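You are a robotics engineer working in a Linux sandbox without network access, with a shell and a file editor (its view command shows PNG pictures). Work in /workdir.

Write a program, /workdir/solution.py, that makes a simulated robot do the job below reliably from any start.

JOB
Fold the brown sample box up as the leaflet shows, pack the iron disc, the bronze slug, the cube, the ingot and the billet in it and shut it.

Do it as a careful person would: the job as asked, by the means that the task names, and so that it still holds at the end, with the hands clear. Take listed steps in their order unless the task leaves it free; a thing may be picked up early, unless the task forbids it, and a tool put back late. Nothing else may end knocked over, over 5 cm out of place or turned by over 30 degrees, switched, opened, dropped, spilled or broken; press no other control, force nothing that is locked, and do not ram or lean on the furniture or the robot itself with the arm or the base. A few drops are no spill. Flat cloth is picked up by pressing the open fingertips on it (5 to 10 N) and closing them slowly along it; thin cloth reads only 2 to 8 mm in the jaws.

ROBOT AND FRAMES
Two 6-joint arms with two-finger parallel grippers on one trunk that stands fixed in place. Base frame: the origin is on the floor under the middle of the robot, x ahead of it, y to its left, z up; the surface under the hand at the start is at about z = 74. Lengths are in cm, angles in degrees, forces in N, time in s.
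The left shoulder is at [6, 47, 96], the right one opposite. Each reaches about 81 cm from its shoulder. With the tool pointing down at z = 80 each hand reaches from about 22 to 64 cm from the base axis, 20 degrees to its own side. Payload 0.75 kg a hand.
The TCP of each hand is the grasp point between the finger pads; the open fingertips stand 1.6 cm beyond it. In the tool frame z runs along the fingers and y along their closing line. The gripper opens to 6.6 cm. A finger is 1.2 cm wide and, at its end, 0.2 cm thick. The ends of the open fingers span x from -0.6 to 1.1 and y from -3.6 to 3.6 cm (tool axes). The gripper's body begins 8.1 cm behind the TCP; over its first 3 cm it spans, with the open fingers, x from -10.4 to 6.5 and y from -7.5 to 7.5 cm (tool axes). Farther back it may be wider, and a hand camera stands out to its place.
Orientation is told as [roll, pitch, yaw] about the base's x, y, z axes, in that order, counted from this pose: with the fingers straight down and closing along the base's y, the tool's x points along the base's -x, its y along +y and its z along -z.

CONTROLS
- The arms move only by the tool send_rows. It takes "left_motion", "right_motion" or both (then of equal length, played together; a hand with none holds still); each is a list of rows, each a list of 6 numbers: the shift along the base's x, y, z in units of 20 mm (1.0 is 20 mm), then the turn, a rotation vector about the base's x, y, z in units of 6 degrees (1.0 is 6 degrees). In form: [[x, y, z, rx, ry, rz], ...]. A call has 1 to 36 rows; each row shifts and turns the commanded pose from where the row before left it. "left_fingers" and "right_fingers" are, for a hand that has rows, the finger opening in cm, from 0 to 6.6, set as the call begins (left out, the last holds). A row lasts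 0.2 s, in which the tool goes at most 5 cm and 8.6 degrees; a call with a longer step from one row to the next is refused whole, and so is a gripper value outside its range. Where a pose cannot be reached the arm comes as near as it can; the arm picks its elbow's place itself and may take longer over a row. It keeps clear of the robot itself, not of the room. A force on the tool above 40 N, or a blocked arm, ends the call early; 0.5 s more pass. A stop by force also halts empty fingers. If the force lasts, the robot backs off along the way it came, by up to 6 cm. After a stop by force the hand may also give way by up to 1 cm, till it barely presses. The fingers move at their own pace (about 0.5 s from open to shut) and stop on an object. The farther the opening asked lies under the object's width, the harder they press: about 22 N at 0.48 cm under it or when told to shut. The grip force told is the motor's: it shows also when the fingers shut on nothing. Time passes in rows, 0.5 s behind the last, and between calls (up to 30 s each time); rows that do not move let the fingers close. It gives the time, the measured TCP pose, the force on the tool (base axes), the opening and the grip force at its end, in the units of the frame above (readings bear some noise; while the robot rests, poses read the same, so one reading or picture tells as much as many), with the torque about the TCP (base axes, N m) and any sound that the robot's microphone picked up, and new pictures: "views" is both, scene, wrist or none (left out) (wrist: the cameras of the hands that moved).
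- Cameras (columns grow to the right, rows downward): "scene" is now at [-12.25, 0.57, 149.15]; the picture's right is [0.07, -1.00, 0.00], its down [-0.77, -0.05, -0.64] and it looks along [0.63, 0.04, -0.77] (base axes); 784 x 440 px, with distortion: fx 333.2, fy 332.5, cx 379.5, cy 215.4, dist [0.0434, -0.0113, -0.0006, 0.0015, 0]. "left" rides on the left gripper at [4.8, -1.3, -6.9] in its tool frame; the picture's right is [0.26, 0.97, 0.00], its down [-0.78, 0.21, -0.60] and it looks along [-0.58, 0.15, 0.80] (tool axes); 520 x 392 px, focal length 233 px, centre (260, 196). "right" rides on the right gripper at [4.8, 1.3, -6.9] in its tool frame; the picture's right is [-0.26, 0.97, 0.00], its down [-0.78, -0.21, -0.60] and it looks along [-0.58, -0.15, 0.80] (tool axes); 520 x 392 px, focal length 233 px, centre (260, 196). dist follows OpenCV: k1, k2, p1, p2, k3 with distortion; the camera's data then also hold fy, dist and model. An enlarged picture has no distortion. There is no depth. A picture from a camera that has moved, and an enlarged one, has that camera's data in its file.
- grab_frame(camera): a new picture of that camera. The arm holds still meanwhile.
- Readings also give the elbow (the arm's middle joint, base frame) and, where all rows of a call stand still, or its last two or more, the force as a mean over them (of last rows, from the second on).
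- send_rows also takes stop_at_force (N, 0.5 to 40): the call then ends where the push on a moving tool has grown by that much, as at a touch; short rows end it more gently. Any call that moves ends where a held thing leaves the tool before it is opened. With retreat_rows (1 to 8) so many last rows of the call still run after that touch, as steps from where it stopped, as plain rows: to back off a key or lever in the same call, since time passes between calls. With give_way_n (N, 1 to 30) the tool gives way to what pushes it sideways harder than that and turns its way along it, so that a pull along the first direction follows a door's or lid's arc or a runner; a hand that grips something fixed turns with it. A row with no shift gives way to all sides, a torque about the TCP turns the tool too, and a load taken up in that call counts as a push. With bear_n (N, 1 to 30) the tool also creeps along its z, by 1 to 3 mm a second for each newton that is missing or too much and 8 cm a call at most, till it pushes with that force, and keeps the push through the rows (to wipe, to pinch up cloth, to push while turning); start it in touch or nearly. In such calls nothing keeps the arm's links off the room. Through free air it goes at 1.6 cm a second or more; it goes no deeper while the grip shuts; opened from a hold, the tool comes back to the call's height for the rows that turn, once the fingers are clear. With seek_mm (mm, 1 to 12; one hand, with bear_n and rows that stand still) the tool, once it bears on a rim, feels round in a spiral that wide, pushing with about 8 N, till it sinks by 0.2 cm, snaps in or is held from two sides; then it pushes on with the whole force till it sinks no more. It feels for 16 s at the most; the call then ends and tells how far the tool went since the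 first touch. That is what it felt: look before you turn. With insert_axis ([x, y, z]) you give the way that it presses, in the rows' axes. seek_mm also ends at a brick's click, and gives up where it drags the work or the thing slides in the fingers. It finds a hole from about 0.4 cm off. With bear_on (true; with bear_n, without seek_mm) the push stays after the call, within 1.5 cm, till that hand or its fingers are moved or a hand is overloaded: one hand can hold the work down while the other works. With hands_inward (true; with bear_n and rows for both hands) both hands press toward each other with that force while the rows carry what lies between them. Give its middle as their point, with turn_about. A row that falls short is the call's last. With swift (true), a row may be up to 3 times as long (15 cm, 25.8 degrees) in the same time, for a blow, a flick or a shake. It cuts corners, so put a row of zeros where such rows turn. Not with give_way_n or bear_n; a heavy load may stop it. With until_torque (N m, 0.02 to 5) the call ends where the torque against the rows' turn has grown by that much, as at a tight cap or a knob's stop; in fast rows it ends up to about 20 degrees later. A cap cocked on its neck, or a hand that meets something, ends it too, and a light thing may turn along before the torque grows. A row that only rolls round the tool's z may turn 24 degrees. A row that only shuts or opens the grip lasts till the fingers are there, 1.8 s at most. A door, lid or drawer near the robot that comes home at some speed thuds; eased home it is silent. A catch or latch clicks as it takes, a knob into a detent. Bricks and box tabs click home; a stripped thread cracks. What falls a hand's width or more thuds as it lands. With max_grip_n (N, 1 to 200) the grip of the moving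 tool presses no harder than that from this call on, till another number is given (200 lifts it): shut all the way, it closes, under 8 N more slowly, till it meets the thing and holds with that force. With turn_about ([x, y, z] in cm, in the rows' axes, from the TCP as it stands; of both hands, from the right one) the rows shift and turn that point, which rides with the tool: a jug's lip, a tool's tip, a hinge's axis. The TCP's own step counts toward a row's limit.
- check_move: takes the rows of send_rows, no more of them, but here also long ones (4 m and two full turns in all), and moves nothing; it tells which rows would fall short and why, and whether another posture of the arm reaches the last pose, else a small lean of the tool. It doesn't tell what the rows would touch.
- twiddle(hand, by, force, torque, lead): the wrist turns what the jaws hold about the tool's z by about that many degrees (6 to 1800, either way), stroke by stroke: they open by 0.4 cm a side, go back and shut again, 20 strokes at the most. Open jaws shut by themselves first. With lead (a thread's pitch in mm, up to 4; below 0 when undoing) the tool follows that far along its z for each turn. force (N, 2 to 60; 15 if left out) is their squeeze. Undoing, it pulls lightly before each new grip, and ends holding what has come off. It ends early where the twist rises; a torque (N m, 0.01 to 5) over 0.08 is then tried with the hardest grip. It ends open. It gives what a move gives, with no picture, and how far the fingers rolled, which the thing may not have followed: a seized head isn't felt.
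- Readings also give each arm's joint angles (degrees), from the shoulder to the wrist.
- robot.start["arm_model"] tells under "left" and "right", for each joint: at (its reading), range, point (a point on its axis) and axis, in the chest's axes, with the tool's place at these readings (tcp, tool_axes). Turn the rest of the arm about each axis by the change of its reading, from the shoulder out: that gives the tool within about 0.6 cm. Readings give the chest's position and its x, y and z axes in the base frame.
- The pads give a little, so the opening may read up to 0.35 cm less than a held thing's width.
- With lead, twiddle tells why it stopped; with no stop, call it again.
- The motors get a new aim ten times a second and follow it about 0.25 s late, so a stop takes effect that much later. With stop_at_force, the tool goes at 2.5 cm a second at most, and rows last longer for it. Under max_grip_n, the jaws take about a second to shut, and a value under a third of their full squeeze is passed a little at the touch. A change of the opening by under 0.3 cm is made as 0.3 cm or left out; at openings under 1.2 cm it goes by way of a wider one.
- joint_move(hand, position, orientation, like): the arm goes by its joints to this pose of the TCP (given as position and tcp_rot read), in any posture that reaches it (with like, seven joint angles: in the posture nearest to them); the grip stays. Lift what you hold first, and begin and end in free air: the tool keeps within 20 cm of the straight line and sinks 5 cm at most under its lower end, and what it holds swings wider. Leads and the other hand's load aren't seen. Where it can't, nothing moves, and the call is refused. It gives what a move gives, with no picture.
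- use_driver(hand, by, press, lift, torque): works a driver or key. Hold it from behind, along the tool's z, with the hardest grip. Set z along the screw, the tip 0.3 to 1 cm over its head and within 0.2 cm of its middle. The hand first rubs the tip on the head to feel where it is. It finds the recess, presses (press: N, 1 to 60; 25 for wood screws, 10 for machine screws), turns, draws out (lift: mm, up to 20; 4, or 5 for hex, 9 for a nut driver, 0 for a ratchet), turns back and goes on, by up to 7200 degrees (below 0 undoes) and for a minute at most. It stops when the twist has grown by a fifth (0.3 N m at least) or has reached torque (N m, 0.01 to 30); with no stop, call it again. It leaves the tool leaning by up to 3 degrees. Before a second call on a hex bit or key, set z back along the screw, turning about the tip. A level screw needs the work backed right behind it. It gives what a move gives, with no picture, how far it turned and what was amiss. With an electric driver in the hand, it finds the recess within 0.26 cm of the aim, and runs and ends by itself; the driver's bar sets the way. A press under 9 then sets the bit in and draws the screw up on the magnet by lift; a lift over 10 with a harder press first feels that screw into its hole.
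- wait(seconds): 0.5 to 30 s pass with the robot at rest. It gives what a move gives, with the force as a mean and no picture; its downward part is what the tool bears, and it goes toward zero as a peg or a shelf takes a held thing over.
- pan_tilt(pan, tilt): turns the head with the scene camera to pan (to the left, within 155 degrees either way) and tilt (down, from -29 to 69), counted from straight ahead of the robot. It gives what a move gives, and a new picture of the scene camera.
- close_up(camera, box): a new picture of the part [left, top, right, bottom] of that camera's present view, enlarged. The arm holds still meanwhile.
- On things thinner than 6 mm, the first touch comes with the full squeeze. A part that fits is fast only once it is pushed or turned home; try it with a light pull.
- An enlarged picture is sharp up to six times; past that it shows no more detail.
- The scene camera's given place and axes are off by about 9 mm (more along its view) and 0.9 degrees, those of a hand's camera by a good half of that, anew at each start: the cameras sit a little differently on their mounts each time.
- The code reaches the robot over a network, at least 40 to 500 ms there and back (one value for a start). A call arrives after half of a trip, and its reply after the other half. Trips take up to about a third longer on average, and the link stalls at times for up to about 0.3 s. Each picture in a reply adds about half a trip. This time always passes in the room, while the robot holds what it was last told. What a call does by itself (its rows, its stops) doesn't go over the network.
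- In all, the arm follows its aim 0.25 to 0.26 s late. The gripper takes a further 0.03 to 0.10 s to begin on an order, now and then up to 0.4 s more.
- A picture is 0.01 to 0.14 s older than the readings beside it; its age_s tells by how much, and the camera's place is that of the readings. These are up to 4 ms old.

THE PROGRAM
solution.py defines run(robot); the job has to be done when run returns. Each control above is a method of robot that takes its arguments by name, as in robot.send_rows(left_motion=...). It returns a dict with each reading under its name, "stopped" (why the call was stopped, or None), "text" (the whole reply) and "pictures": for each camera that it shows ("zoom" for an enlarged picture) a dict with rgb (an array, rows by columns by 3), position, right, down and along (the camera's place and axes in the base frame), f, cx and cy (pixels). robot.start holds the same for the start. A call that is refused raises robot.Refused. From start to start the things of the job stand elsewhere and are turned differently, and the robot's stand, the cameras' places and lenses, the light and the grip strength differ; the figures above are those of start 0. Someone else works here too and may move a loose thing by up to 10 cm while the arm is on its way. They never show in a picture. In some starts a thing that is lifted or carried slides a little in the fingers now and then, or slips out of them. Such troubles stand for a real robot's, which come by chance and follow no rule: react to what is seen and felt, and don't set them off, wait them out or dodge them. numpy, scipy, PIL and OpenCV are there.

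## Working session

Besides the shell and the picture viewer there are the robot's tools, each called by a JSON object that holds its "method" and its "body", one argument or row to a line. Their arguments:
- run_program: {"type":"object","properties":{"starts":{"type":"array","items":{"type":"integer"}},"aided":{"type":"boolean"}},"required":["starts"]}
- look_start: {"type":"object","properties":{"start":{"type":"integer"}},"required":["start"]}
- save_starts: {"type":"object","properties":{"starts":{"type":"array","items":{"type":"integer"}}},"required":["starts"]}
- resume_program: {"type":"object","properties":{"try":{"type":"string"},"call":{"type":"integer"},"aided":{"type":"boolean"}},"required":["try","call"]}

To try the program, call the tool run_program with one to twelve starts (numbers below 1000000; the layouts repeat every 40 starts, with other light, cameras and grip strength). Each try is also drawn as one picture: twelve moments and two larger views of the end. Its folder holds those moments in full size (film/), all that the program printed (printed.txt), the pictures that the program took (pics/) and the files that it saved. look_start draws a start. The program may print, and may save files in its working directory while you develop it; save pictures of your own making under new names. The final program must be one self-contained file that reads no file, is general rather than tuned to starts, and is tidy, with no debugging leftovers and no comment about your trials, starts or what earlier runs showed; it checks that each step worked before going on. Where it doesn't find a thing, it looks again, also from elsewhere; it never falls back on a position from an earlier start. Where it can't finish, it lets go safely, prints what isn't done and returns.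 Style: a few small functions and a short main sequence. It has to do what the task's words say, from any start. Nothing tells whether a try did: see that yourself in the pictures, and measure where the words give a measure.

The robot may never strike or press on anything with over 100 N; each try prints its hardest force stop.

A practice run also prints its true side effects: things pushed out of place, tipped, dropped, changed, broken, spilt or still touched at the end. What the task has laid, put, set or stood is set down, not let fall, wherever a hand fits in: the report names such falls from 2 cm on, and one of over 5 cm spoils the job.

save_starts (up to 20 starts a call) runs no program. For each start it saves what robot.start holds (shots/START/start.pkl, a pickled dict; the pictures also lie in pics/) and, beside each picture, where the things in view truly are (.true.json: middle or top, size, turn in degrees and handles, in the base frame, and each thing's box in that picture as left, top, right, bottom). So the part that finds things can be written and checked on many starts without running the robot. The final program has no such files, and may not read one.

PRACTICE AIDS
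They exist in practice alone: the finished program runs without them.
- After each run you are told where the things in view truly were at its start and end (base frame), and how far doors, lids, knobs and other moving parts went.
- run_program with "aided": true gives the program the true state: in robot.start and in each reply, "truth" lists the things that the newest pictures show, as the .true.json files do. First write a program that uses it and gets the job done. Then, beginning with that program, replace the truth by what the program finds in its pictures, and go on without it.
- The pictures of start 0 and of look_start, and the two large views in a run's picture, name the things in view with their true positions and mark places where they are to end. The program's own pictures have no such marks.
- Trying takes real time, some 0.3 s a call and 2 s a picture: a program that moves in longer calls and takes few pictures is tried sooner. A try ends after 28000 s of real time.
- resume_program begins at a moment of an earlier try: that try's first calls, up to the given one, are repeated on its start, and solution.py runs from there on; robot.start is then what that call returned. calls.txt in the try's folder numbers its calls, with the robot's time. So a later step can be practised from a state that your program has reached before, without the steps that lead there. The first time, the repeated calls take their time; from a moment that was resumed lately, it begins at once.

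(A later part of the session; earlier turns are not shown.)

```bash
cd /workdir && cat src/p3_vision.py
```

```text
# ---------------------------------------------------------------- pictures

BOARD = np.array([(-8, -12), (8, -12), (8, 12), (-8, 12)])


class Picture:
    def __init__(self, data, camera=None):
        self.rgb = cv2.GaussianBlur(data['rgb'].astype(np.float32), (0, 0), .8) + 4
        self.f, self.centre = data['f'], np.array([data['cx'], data['cy']])
        turned = Rotation.from_matrix(np.column_stack([data['right'], data['down'], data['along']]))
        self.camera = pose(data['position'], turned.as_matrix()) if camera is None else camera

    def project(self, points, camera=None):
        local = apply(inv(self.camera if camera is None else camera), points)
        return self.centre + self.f * local[..., :2] / np.maximum(local[..., 2:], 1e-3)

    def pixels_per_cm(self, point):
        return self.f / ((point - self.camera[:3, 3]) @ self.camera[:3, 2])

    def mask(self, outlines):
        mask = np.zeros(self.rgb.shape[:2], np.uint8)
        for uv in outlines:
            cv2.fillConvexPoly(mask, cv2.convexHull(np.int32(np.clip(uv, -1e4, 1e4) * 16)), 1, shift=4)
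        return mask

    def cover(self, evidence, outlines):
        mask = self.mask(outlines)
        return cv2.mean(evidence, mask)[0] * cv2.countNonZero(mask)


def sample(image, uv):
    return cv2.remap(image, np.float32(uv), None, cv2.INTER_LINEAR)


def ground(xs, ys, z):
    return np.stack(np.meshgrid(xs, ys, [z], indexing='ij'), -1)[:, :, 0]


def tint(rgb):
    return np.log(rgb[..., ::2] / rgb[..., 1:2])


class Eye:
    """The scene camera, with the colours that this light gives to the deck, the table and the card."""

    def __init__(self, g):
        self.g, self.error, self.table = g, np.eye(4), None
        self.turn(0)
        pic = self.overview()
        colours = lambda *area: sample(pic.rgb, pic.project(ground(*area))).reshape(-1, 3)
        self.grey = np.median(tint(colours(np.arange(9, 16), np.arange(-20, 20), DECK_TOP)), 0)
        work = colours(np.arange(29, 56, .5), np.arange(-55, 36, .5), TABLE)
        hue = tint(work) - self.grey
        green = hue[:, 0] < np.percentile(hue[:, 0], 15) / 2
        self.light = np.median(work[green, 1])
        pale = ~green & (work[:, 1] > self.light)
        self.unmix = inv([np.median(hue[pale], 0), np.median(hue[green], 0)])

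    def turn(self, pan):
        self.whole = Picture(self.g.call('pan_tilt', pan=pan, tilt=52)['pictures']['scene'])
        self.whole.camera = self.whole.camera @ self.error

    def correct(self, camera):
        self.error, self.whole.camera = self.error @ inv(self.whole.camera) @ camera, camera

    def photo(self, points, margin=0):
        """A close-up that shows these points, with a margin in cm."""
        uv, pad = self.whole.project(points), margin * self.whole.pixels_per_cm(points.mean(0))
        box = np.clip([uv.min(0) - pad, uv.max(0) + pad], 0, self.whole.rgb.shape[1::-1])
        reply = self.g.call('close_up', camera='scene', box=box.astype(int).ravel().tolist())
        return Picture(reply['pictures']['zoom'], self.whole.camera)

    def overview(self):
        return self.photo(ground([14, 80], [-64, 48], TABLE).reshape(-1, 3))

    def warmth(self, pic):
        """+1 where the picture is brown like the card or the board, -1 on the table, 0 on the arms and the rest."""
        card, table = np.float32((tint(pic.rgb) - self.grey) @ self.unmix).transpose(2, 0, 1)
        coloured = np.clip((np.maximum(card, 0) + np.maximum(table, 0) - .45) * 4, 0, 1)
        lit = np.clip(pic.rgb[..., 1] / self.light * 10 - 2.5, 0, 1)
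        return np.float32(np.clip(1.5 * (card - table), -1, 1) * coloured * lit)

    def over_table(self, pic):
        """1 where the table lies behind the picture's pixels, 0 before the leaflet and other clutter."""
        first, mask = self.table
        points = ground([35, 45], [0, 10], TABLE).reshape(-1, 3)
        warp = cv2.getPerspectiveTransform(np.float32(first.project(points)), np.float32(pic.project(points)))
        return cv2.warpPerspective(mask, warp, pic.rgb.shape[1::-1])


def maximise(score, mean, spread, rounds=20, size=24):
    """Evolution strategy; score takes one column for each candidate."""
    covariance = np.diag(np.square(spread, dtype=float))
    for _ in range(rounds):
        steps = rng.multivariate_normal(np.zeros(len(mean)), covariance, size // 2)
        steps = np.vstack([steps, -steps])
        best = steps[np.argsort(-score((mean + steps).T))[:size // 4]]
        mean, covariance = mean + best.mean(0), .4 * covariance + .6 * best.T @ best / len(best)
    return mean


def search(pic, evidence, outlines, xs, ys, z, yaws):
    """The x, y and yaw at which a flat shape, and a rim of background round it, best fit the evidence."""
    view, step = sample(evidence, pic.project(ground(xs, ys, z))), xs[1] - xs[0]
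    half = int(max(np.linalg.norm(outline, axis=1).max() for outline in outlines) / step) + 4
    best = -np.inf,
    for yaw in yaws:
        shape = np.zeros((2 * half + 1,) * 2, np.float32)
        for outline in outlines:
            corners = (outline @ rot(Z, yaw)[:2, :2].T / step + half)[:, ::-1]
            cv2.fillConvexPoly(shape, np.int32(corners * 16), 1, shift=4)
        scores = cv2.filter2D(view, -1, 2 * shape - cv2.dilate(shape, np.ones((7, 7))), borderType=cv2.BORDER_CONSTANT)
        i, j = np.unravel_index(scores.argmax(), scores.shape)
        best = max(best, (scores[i, j] / shape.sum(), xs[i], ys[j], yaw))
    return best[0], np.array(best[1:])


def fit_solid(pic, evidence, solid, z, guess, spread):
    def score(poses):
        return np.array([pic.cover(evidence, [uv]) for uv in pic.project(apply(flat(*poses, z), solid))])
    return maximise(score, guess, spread)


def kernel(size):
    return cv2.getStructuringElement(cv2.MORPH_ELLIPSE, (int(size) // 2 * 2 + 1,) * 2)


def shade(g, pic, pale):
    """Evidence for the flat blank, which is paler than the table, or for the board, which is darker."""
    warmth = g.eye.warmth(pic)
    if g.box and not pale:
        warmth[pic.mask(pic.project(apply(frames(g.box)[name], solid)) for name, solid in SOLIDS) > 0] = 0
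    return np.where((pic.rgb[..., 1] > g.eye.light) == pale, warmth, -np.abs(warmth))


def find(g, pale, outlines, z, turns):
    """Search the whole table for a flat thing, if need be with the head turned aside."""
    for pan in (20, -20, 0):
        pic, xs, ys = g.eye.overview(), np.arange(15, 74, .7), np.arange(-68, 50, .7)
        fit, where = search(pic, shade(g, pic, pale), outlines, xs, ys, z, turns)
        if fit > .3:
            return pic, where
        g.eye.turn(pan)
    raise Trouble('the ' + ('blank' if pale else 'board') + ' is not to be seen')


def see_board(g):
    _, guess = find(g, False, [BOARD], TABLE + 1, range(0, 180, 5))
    solid = prism(BOARD, 1)
    pic = g.eye.photo(apply(flat(*guess), solid), 3)
    g.board = flat(*fit_solid(pic, shade(g, pic, False), solid, TABLE, guess, (.5, .5, 3)))
    return g.board


def survey(g):
    """Find the board, the flat blank, the free table top and the leaflet's nearest edge."""
    see_board(g)
    pic, guess = find(g, True, [np.array(outline) for _, outline in PARTS], TABLE, range(0, 360, 4))
    g.box = dict(zip(('x', 'y', 'yaw'), guess), **dict.fromkeys(HINGES, 0))
    things = pic.mask([pic.project(apply(floor(g), solid)) for _, solid in SOLIDS] + [board_outline(g, pic)])
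    free = cv2.dilate(things, kernel(9)) | (g.eye.warmth(pic) < -.2)
    free = np.float32(cv2.erode(cv2.morphologyEx(free, cv2.MORPH_CLOSE, kernel(9)), kernel(3)))
    g.eye.table = pic, free
    xs = np.arange(50, 75, .5)
    blocked = (sample(free, pic.project(ground(xs, np.arange(-45, 5), TABLE))) < .5).sum(1) > 1
    g.leaflet_x = xs[blocked].min(initial=75)
    look(g)


def floor(g):
    return flat(g.box['x'], g.box['y'], g.box['yaw'])


def board_outline(g, pic):
    return pic.project(apply(g.board, prism(BOARD * 1.04, 2.5)))


def dashes_along(red, deg, scale):
    """How much darker than their neighbours along one direction the pixels are: cut edges show the card's flutes."""
    line, way = np.zeros((21, 21), np.uint8), rot(Z, deg)[:2, 0]
    cv2.line(line, *[np.int32(np.round(10 + k * .3 * scale * way)).tolist() for k in (1, -1)], 1)
    dark = np.minimum(1 - red / cv2.morphologyEx(red, cv2.MORPH_CLOSE, line), .3)
    return cv2.GaussianBlur(cv2.filter2D(dark, -1, line / line.sum()), (0, 0), .06 * scale)


class BoxView:
    """A close-up of the box, and how well a pose and a set of fold angles explain it."""

    def __init__(self, g, pic):
        self.pic, self.scale = pic, pic.pixels_per_cm(floor(g)[:3, 3])
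        warmth = g.eye.warmth(pic)
        self.outline = warmth * g.eye.over_table(pic) * (1 - pic.mask([board_outline(g, pic)]))
        on_card = cv2.dilate(np.maximum(warmth, 0), kernel(.5 * self.scale))
        dashes = np.array([dashes_along(pic.rgb[..., 0], deg, self.scale) for deg in range(0, 180, 30)])
        self.dashes = np.vstack((dashes - np.median(dashes[:, warmth > .5]) - .01) * on_card)

    def outlines(self, F):
        return zip(*[self.pic.project(apply(F[name], solid)) for name, solid in SOLIDS])

    def cut_faces(self, F):
        """Where the cut edges lie in the stack of dash pictures, and how squarely each is seen, if at all."""
        points, normals, owners = CUTS
        T, eye = np.stack([F[name] for name in PANELS], 1), self.pic.camera[:3, 3]
        owner = T[:, owners]
        P, out, along = ((owner[..., :3, :3] @ v[..., None])[..., 0] for v in (points, normals, np.cross(Z, normals)))
        P += owner[..., :3, 3]
        seen = np.maximum(out @ unit(eye - P[0].mean(0)), 0)
        for i, back in enumerate(inv(T).swapaxes(0, 1)):
            start = apply(back, P)
            ray = apply(back, [eye]) - start
            t = (CARD / 2 - start[..., 2:]) / ray[..., 2:]
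            seen[(t[..., 0] > .003) & (panel_at(start + t * ray) == i)] = 0
        uv, height = self.pic.project(P), len(self.outline)
        du, dv = (self.pic.project(P + .1 * along) - uv).transpose(2, 0, 1)
        uv[..., 1] = np.clip(uv[..., 1], 0, height - 1) + height * (np.round(np.arctan2(dv, du) * 6 / np.pi) % 6)
        return uv, seen

    def score(self, box):
        F = frames(dict(zip(box, np.broadcast_arrays([0], *box.values())[1:])))
        uv, seen = self.cut_faces(F)
        area = np.array([self.pic.cover(self.outline, outlines) for outlines in self.outlines(F)]) / self.scale ** 2
        return area + 10 * (sample(self.dashes, uv) * seen).sum(1)

    def refine(self, box, spreads, **effort):
        best = maximise(lambda values: self.score({**box, **dict(zip(spreads, values))}),
                        np.array([box[k] for k in spreads]), list(spreads.values()), **effort)
        return {**box, **dict(zip(spreads, best))}

    def fit(self, box, ranges, spread):
        box = self.refine(box, dict(x=spread, y=spread, yaw=2.5 * spread), rounds=12 if ranges else 18)
        for name in 2 * list(ranges):
            angles = np.arange(ranges[name][0], ranges[name][-1], 1.5)
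            box[name] = angles[self.score({**box, name: angles}).argmax()]
        return self.refine(box, dict(x=.1, y=.1, yaw=.3, **dict.fromkeys(ranges, 1.5)), rounds=16) if ranges else box

    def misfit(self, box):
        """Square cm of table inside the box's outline and of card outside it."""
        F = {name: T[None] for name, T in frames(box).items()}
        wrong = self.outline * (1 - 2 * np.float32(self.pic.mask(next(self.outlines(F))))) > .5
        return cv2.erode(np.uint8(wrong), kernel(.25 * self.scale)).sum() / self.scale ** 2


def look(g, ranges={}):
    """Measure where the box is, and the named folds, given as (least, likely, most); search wider if it was moved."""
    likely = {name: angles[1] for name, angles in ranges.items() if angles[1] != g.box[name]}
    for attempt in range(3):
        if attempt:
            g.box = BoxView(g, g.eye.photo(box_points(g.box), 15)).fit(g.box, {}, 6)
        guesses = [g.box] + [{**g.box, **likely}] * bool(likely)
        view = BoxView(g, g.eye.photo(np.vstack([box_points(guess) for guess in guesses]), 3))
        box = max((view.fit(guess, ranges, .7) for guess in guesses), key=view.score)
        if view.misfit(box) < 25 * (1 + attempt):
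            g.box = box
            return floor(g)
    raise Trouble('the box is not to be seen')


# The top's length and width, the height, whether round, the top's colour (two tints, brightness), the place in the box.
Sample = namedtuple('Sample', 'length width height round colour place')
SAMPLES = {'iron disc': Sample(3.8, 3.8, 1.8, True, (-.02, -.03, .08), (-3.4, 2.9)),
           'bronze slug': Sample(3.2, 3.2, 1.8, True, (.18, -.88, .1), (3.6, 2.9)),
           'cube': Sample(2.2, 2.2, 2.1, False, (.12, -.18, -.7), (0, -2.7)),
           'ingot': Sample(4.5, 2.35, 1.8, False, (.02, -.1, .25), (-4.6, -2.7)),
           'billet': Sample(4.2, 1.8, 1.8, False, (.62, -.6, -.38), (4.4, -2.7))}


def top_rim(name, inset=0):
    """Points round the top of a sample whose length lies along x, and the way the rim faces at each."""
    kind = SAMPLES[name]
    half = np.array([kind.length, kind.width]) / 2 - inset
    if kind.round:
        rim = [(a, half[0], 0) for a in range(0, 360, 3)]
    else:
        rim = [(90 * i, half[i % 2], t) for i in range(4) for t in np.arange(.15 - half[1 - i % 2], half[1 - i % 2] - .1, .1)]
    return np.array([rot(Z, a) @ (d, t, kind.height) for a, d, t in rim]), np.array(rim)[:, 0]


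def mean_round(image, points, yaw, weights=1):
    """At each pixel of a view with 10 pixels to the cm, the weighted mean over the points turned by yaw."""
    ring = np.zeros((61, 61), np.float32)
    np.add.at(ring, tuple(np.int32((points @ rot(Z, yaw).T)[:, :2].T * 10 + 30.5)), weights)
    return cv2.filter2D(np.float32(image), -1, ring / len(points))


def match_sample(g, pic, name, xs, ys):
    """The best fit of a sample's top, by its edges and its colour: how good it is, where, and how turned."""
    kind = SAMPLES[name]
    uv = pic.project(ground(xs, ys, TABLE + 1 + kind.height))
    view = cv2.GaussianBlur(sample(pic.rgb, uv), (0, 0), .6) + 1
    detail = np.log(view) - cv2.GaussianBlur(np.log(view), (0, 0), 4)
    slope = cv2.Sobel(detail, -1, 0, 1) + 1j * cv2.Sobel(detail, -1, 1, 0)
    edges = (slope ** 2).sum(2) / ((abs(slope) ** 2).sum(2) + .3)
    miss = (np.dstack([tint(view) - g.eye.grey, np.log(view[..., 1] / g.eye.light)]) - kind.colour)
    miss /= (.14, .18, .3) + np.abs(kind.colour) * (.2, .1, .1)
    alike = np.exp(-.5 * (miss ** 2).sum(2))
    alike *= sample(np.maximum(g.eye.over_table(pic), pic.mask([board_outline(g, pic)])), uv)
    (rim, facing), (inner, _) = top_rim(name), top_rim(name, .3)
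    best = -np.inf,
    for yaw in [0] if kind.round else range(0, 90 if kind.length == kind.width else 180, 5):
        way = np.exp(2j * np.radians(facing + yaw))
        fits = mean_round(edges.real, rim, yaw, way.real) + mean_round(edges.imag, rim, yaw, way.imag)
        fits *= mean_round(alike, inner, yaw)
        i, j = np.unravel_index(fits.argmax(), fits.shape)
        best = max(best, (fits[i, j], xs[i], ys[j], yaw))
    return best


def within(T, point, half):
    return (abs(apply(inv(T), point)[:2]) < half).all()


def spot_sample(g, name, pic, points, margin):
    """Whether the picture shows the sample round these points; notes the pose of its foot."""
    xs, ys = (np.arange(v.min() - margin, v.max() + margin, .1) for v in points.T[:2])
    fit, x, y, yaw = match_sample(g, pic, name, xs, ys)
    if fit > .45:
        top = np.array([x, y, TABLE + 1 + SAMPLES[name].height])
        ray = (top - pic.camera[:3, 3]) / (pic.camera[2, 3] - top[2])
        drop = 0 if within(g.board, top, BOARD[2]) else 1 - CARD * within(floor(g), top + ray, (9, 8))
        g.samples[name] = flat(*(top + drop * ray)[:2], yaw, TABLE + 1 - drop)
    return fit > .45


def hand_photo(g, h):
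    """A picture of a hand's camera, in the scene camera's colours."""
    pic = Picture(g.call('grab_frame', camera=h.name)['pictures'][h.name], h.at @ h.mount)
    pic.rgb *= h.gain
    return pic


def see_sample(g, name):
    """Look for a sample where it was last, on the board, in the box, farther round, and then from above."""
    board, box = apply(g.board, prism(BOARD, 1)), apply(floor(g), prism(BOARD * (1.1, .7), 3))
    areas = [(board, 2), (box, 2), (board, 13), (box, 13)]
    if name in g.samples:
        areas.insert(0, (apply(g.samples[name], top_rim(name)[0]), 4))
    if any(spot_sample(g, name, g.eye.photo(points, margin + 2), points, margin) for points, margin in areas):
        return g.samples[name]
    g.grip(g.left, 6.6, rows=1)
    for place in np.linspace(floor(g)[:3, 3] + 2 * Y, g.board[:3, 3], 3):
        g.approach(g.left, lambda R: [pose(place + R @ (4, 0, -22), R)], [lean(0, 0, way) for way in (90, 0, 180)])
        if spot_sample(g, name, hand_photo(g, g.left), place[None], 14):
            return g.samples[name]
    raise Trouble(f'the {name} is not to be seen')


def still_there(g, h, name):
    """Whether the scene camera or the hand over it shows that the sample lies where it lay."""
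    S = g.samples[name]
    points = apply(S, top_rim(name)[0])
    if not spot_sample(g, name, g.eye.photo(points, 6), points, 4):
        seen = spot_sample(g, name, hand_photo(g, h), points, 4)
        return seen and apart(S, g.samples[name])[0] < 1.2
    return apart(S, g.samples[name])[0] < 1.2
```

```bash
cd /workdir && cat src/p4_calibrate.py src/p5_moves.py
```

```text
# ---------------------------------------------------------------- calibration on the flat blank

View = namedtuple('View', 'arm q mount camera covariance gain')


def rim_pixels(pic, camera):
    """The blank's rim as a camera (posed in the box's frame) sees it: points, pixels and outward directions."""
    points, normals = RIM[0] + Z * CARD / 2, RIM[1]
    uv = pic.project(points, camera)
    along = pic.project(points + .05 * np.cross(Z, normals), camera) - uv
    inside = (apply(inv(camera), points)[:, 2] > 5) & (uv > 4).all(1) & (uv < np.array(pic.rgb.shape[1::-1]) - 5).all(1)
    out = along[inside, ::-1] * (-1, 1)
    return points[inside], uv[inside], out / np.linalg.norm(out, axis=1, keepdims=True)


def fit_rim(pic, camera, reaches):
    """Move the camera till the rim lies on the picture's edges; gives the hits, the camera and its covariance."""
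    dark = np.uint8(pic.rgb.max(2) < .3 * np.percentile(pic.rgb[..., 1], 90))
    hidden = np.float32(cv2.dilate(cv2.morphologyEx(dark, cv2.MORPH_OPEN, kernel(7)), kernel(9)))
    for reach in reaches:
        points, uv, out = rim_pixels(pic, camera)
        if len(points) < 40:
            return 0, camera, None
        offsets = np.arange(-reach, reach + .1, .5)
        lines = uv[:, None] + offsets[:, None] * out[:, None]
        red = sample(pic.rgb[..., 0], lines)
        drop = np.maximum(red[:, :-2] - red[:, 2:], 0) * (sample(hidden, lines)[:, 1:-1] < .1)
        peak = np.maximum(drop - .6 * drop.max(1, keepdims=True), 0) * (abs(np.arange(drop.shape[1]) - drop.argmax(1)[:, None]) < 4)
        edge = uv + out * (peak @ offsets[1:-1] / (peak.sum(1) + 1e-9) - .3)[:, None]
        found = drop.max(1) > 6

        def errors(v):
            return np.r_[((pic.project(points, camera @ motion(v)) - edge) * out).sum(1)[found], .1 * v]
        fit = least_squares(errors, np.zeros(6), loss='soft_l1' if reach > 8 else 'cauchy', f_scale=reach / 6, max_nfev=12)
        camera = camera @ motion(fit.x)
    return (abs(fit.fun) < .7).sum(), camera, inv(fit.jac.T @ fit.jac + 1e-3 * np.eye(6))


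def viewpoints(g, h, n):
    """Postures, as unlike each other as can be, from which the hand's camera sees much of the blank."""
    pic = Picture(g.robot.start['pictures'][h.name])
    mount, Q = inv(Arm(h.name, g.robot.start).told) @ pic.camera, []
    for _ in range(4000):
        x, y, z, toward, tilt, closing = rng.uniform([32, -12, 86, 0, 0, 0], [50, 35, 100, 360, 45, 360])
        T = pose([x, y * h.side, z], lean(toward, tilt, closing))
        points, uv, _ = rim_pixels(pic, inv(floor(g)) @ T @ mount)
        clear = (uv[:, 1] < 110) | (abs(uv[:, 0] - 260) < 70)
        if (1 / np.linalg.norm(apply(floor(g), points[clear]) - T[:3, 3], axis=1)).sum() > 6.5:
            margin, q = g.margin(h, [T], 6.6)
            if margin > 12 and q[4] > 0:
                Q.append(q)
        if len(Q) == 60:
            break
    chosen = [h.q]
    for _ in range(n if Q else 0):
        chosen.append(max(Q, key=lambda q: np.linalg.norm((q - np.array(chosen)) * (1, 2, 1, 1, 1, .4), axis=1).min()))
    return sorted(chosen[1:], key=lambda q: q[5])


def hand_views(g, h, n):
    """Joint readings, each with the pose of the hand's camera as the blank shows it and its colour beside the scene's."""
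    views, B = [], floor(g)
    scene, card = g.eye.photo(box_points(g.box)), box_points(g.box)[None]
    g.grip(h, 6.6, rows=1)
    for q in viewpoints(g, h, n):
        g.travel(h, q)
        pic = Picture(g.call('grab_frame', camera=h.name)['pictures'][h.name])
        mount = inv(h.told) @ pic.camera
        tries = [fit_rim(pic, inv(B) @ h.at @ mount @ motion([0, 0, 0, *turn, 0]), (24, 12, 6, 3, 3))
                 for turn in ((0, 0), (4, 0), (-4, 0), (0, 4), (0, -4))]
        hits, camera, covariance = max(tries, key=lambda t: t[0])
        if hits > 80:
            own, seen = sample(pic.rgb, pic.project(card, B @ camera))[0], sample(scene.rgb, scene.project(card))[0]
            gain = np.median(seen[own[:, 0] > 40] / own[own[:, 0] > 40], 0)
            views.append(View(h, h.q - h.offsets, mount, B @ camera, covariance, gain))
    park(g, h)
    return views if (apart(B, look(g)) < (.2, .5)).all() else []


def calibrate(g):
    """Find the errors of the scene camera's pose, of the joints' zeros and of the hand cameras' mounts."""
    B = floor(g)
    pic = g.eye.photo(box_points(g.box), 3)
    g.eye.correct(B @ fit_rim(pic, inv(B) @ pic.camera, (10, 5, 3, 3))[1])
    arms, views = (g.right, g.left), []
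    for h in arms:
        ensure(g, f'calibrate the {h.name} arm', lambda: sum(view.arm is h for view in views) >= 8,
               lambda: views.extend(hand_views(g, h, 10)))

    def unpack(v, h):
        base, offsets, slip = v[3:].reshape(2, 3, 6)[arms.index(h)]
        return pose(h.shoulder) @ motion(base) @ pose(-h.shoulder), offsets, motion(slip)

    def errors(v):
        found = [v / np.r_[2, 2, 2, 2 * ([.3, .3, .3, .6, .6, .6] + [.5, .5, .5, 3, 3, 3] + [.4, .4, .7, .5, .5, .5])]]
        for h, q, mount, camera, covariance, _ in views:
            base, offsets, slip = unpack(v, h)
            model = base @ inv(h.base) @ h.fk(q + offsets) @ mount @ slip
            miss = between(np.eye(4), inv(flat(*v[:3], 0) @ camera) @ model)
            found.append(np.linalg.solve(np.linalg.cholesky(covariance + np.diag([.05] * 3 + [.1] * 3) ** 2), miss))
        return np.concatenate(found)
    fit = least_squares(errors, least_squares(errors, np.zeros(39), loss='soft_l1').x, loss='cauchy', f_scale=3)
    for h in arms:
        base, offsets, slip = unpack(fit.x, h)
        own = [view for view in views if view.arm is h]
        h.correct(base, offsets)
        h.mount, h.gain = own[0].mount @ slip, np.median([view.gain for view in own], 0)
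    g.eye.correct(flat(*fit.x[:3], 0) @ g.eye.whole.camera)


def parking(h):
    return pose([26, 44 * h.side, 106], axes(-Z, Y))


def parked(h):
    return (apart(h.at, parking(h)) < (3, 15)).all()


def park(g, h):
    if not parked(h):
        g.approach(h, lambda _: [parking(h)], [None])


# ---------------------------------------------------------------- moving things about on the table

FREE = np.zeros(3)


def ensure(g, what, done, act, tries=6):
    """Do a step till the camera shows that it has worked."""
    for _ in range(tries):
        if done():
            return
        g.changing = {}
        try:
            act()
            for h in (g.right, g.left):
                if h.holding is None:
                    park(g, h)
            look(g, g.changing)
        except Trouble as trouble:
            print(f'{what}: {trouble}')
            let_go(g)
            look(g, g.changing)
    if not done():
        raise Unfinished(f'could not {what}')


def let_go(g):
    """Open the hands, the working one first, and back them out the way their fingers point."""
    for h in sorted((g.right, g.left), key=lambda h: h.holding is not None):
        for _ in range(0 if parked(h) else 2):
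            try:
                g.move(h, (h.aim, FREE))
                g.grip(h, min(6.6, h.width + 1.5), max_grip_n=200)
                if h.at[2, 3] < TABLE + 12 or h.at[2, 2] > -.6:
                    g.move(h, shift(h.aim, Z - 4 * h.aim[:3, 2]), step=1)
                    lift(g, h, 6)
                g.jump(h, h.q_aim)
                park(g, h)
                break
            except Trouble as trouble:
                print(f'letting go: {trouble}')


def reach(g, h, path, options, width=5, where=look):
    """Approach for a path(B, option) laid out on a thing at B; gives that path's B, as seen from there, and option."""
    B = where(g)
    for _ in range(3):
        option = g.approach(h, lambda o: path(B, o), options, width)
        before, B = B, where(g)
        if (apart(before, B) < (1, 5)).all():
            return B, option
    raise Trouble('it keeps being moved')


def relax(g, h):
    """Stop pushing, and stay where the hand has got to."""
    g.move(h, *[(h.at, FREE)] * 2)


def lift(g, h, height=9):
    h.holding = None
    g.move(h, (h.aim, FREE), shift(h.aim, Z), step=.5)
    g.move(h, shift(h.aim, (height - 1) * Z))


def land(g, h, T, width, force):
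    g.move(h, shift(T, Z), width=width, step=1.5)
    if h.at[2, 3] > T[2, 3] + 1.55:
        raise Trouble('something is under the fingers')
    g.move(h, T, (T, -force * Z), step=.4)


def drag(g, h, A, B, force, friction=.32):
    """Slide what lies under the pressing fingertips from A to B."""
    spot = inv(A) @ h.aim
    push = friction * (force + 5) * unit((B @ spot - A @ spot)[:3, 3]) - force * Z
    n = count(A @ spot, B @ spot, 1, 4)
    g.move(h, (h.aim, push), *[blend(A, B, (i + 1) / n) @ spot for i in range(n)])
    g.move(h, (pose(np.r_[h.at[:2, 3], h.aim[2, 3]], h.at[:3, :3]), -force * Z))


def slide(g, h, where, goal, spots, force, friction):
    """Press on a flat thing at the best of the spots, slide it to the goal and lift the hand."""
    def path(A, spot):
        return [shift(A @ spot, 8 * Z)] + [blend(A, goal, t) @ spot for t in np.linspace(0, 1, 6)]
    A, spot = reach(g, h, path, spots, 6, where)
    land(g, h, A @ spot, 5, force)
    drag(g, h, A, goal, force, friction)
    lift(g, h)
    park(g, h)


def slide_board(g, goal, names):
    """Slide the board with the fingertips between the samples that lie on it."""
    rims = [apply(inv(g.board) @ see_sample(g, name), top_rim(name)[0]) for name in names]
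    toward = inv(g.board)[:3, :3] @ (g.left.shoulder - g.board[:3, 3])
    toward, spots = np.degrees(np.arctan2(toward[1], toward[0])), []
    for x, y, swing, tilt in np.mgrid[-3:4:1, -5:6:1, -60:61:15, 0:31:15].reshape(4, -1).T:
        R = lean(toward + swing, tilt, toward + swing + 90)
        fingers = [(x, y, 1) + R @ (0, k * 3.5, -2) for k in (1, -1)]
        gap = min([np.linalg.norm(rim - f, axis=1).min() for rim in rims for f in fingers], default=9)
        inner = min([np.linalg.norm(rim.mean(0) - f) for rim in rims for f in fingers], default=9)
        if gap > 1.7 and inner > 2.5:
            spots.append((tilt, min(gap, 2.6) - .25 * np.hypot(x, y) - .005 * abs(swing), (x, y, 1), R))
    best = [s for tilt in (0, 15, 30) for s in sorted((s for s in spots if s[0] == tilt), key=lambda s: -s[1])[:4]]
    options = [tip(p, R @ rot(Z, roll)) for _, _, p, R in best for roll in (0, 180)]
    slide(g, g.left, same_board, goal, options, 22, .5)
    g.board = goal
    same_board(g)


def same_board(g):
    """The board's pose, of its two alike the one nearer to the last."""
    before, now = g.board, see_board(g)
    g.board = now if apart(before, now)[1] < 90 else now @ flat(0, 0, 180, 0)
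    return g.board


def make_room(g):
    """Both hands have to reach the box, so the board goes to the left for the time being."""
    def edge():
        return apply(g.board, prism(BOARD, 1))[:, 1].min()

    def act():
        slide_board(g, shift(g.board, (np.clip(g.board[0, 3], 41, 44) - g.board[0, 3], 17.5 - edge(), 0)), SAMPLES)
    ensure(g, 'slide the board aside', lambda: edge() > 16.3 and 38 < g.board[0, 3] < 48, act)


def arrived(g, B):
    g.box.update(x=B[0, 3], y=B[1, 3], yaw=np.degrees(np.arctan2(B[1, 0], B[0, 0])))
    look(g)


def place_blank(g, x, y):
    """Bring the blank before the robot, lid to the right.  A large turn is made on the spot, clear of the leaflet."""
    spots = [tip((11.45 * s, 10.4 * end, CARD), axes(-Z, k * unit((-2.9 * s, 4.4 * end, 0))))
             for end in (1, -1) for s in SIDE for k in (1, -1)]

    def act():
        goal, off = flat(x, y, 180), wrap(180 - g.box['yaw'])
        if abs(off) > 60:
            middle = np.array([min(g.leaflet_x - 27, 42), -22, TABLE])
            turn = np.clip(off, -60, 60) * (np.linalg.norm(apply(floor(g), 7 * Y) - middle) < 3)
            goal = flat(*middle[:2], g.box['yaw'] + turn) @ pose(-7 * Y)
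        slide(g, g.right, look, goal, spots, 22, .32)
        arrived(g, goal)
    ensure(g, 'lay the blank out', lambda: (apart(floor(g), flat(x, y, 180)) < (2, 4)).all(), act, tries=8)


def hold(g, h, y, *places, x=0, width=6, force=20, tilt=25, rolls=(-90, 90)):
    """Press the box down at (x, y) and slide it to the first of the places that the hand will visit with it."""
    goals = [flat(*p, 180) for p in places]

    def path(B, o):
        T = tip(apply(B, (x, y, CARD)), lean(o[0] * h.side, tilt, o[0] * h.side + o[1]))
        return [shift(T, 9 * Z), T] + [goal @ inv(B) @ T for goal in goals]
    if h.holding != (x, y):
        if h.holding is not None:
            lift(g, h)
        B, option = reach(g, h, path, [(toward, roll) for toward in (90, 110, 130) for roll in rolls], width)
        land(g, h, path(B, option)[1], width, force)
        h.holding = x, y
    for _ in range(3):
        if goals and (apart(floor(g), goals[0]) > (.5, 3.5)).any():
            drag(g, h, floor(g), goals[0], force)
            arrived(g, goals[0])


def release(g, h):
    if h.holding is not None:
        lift(g, h)
    park(g, h)
```

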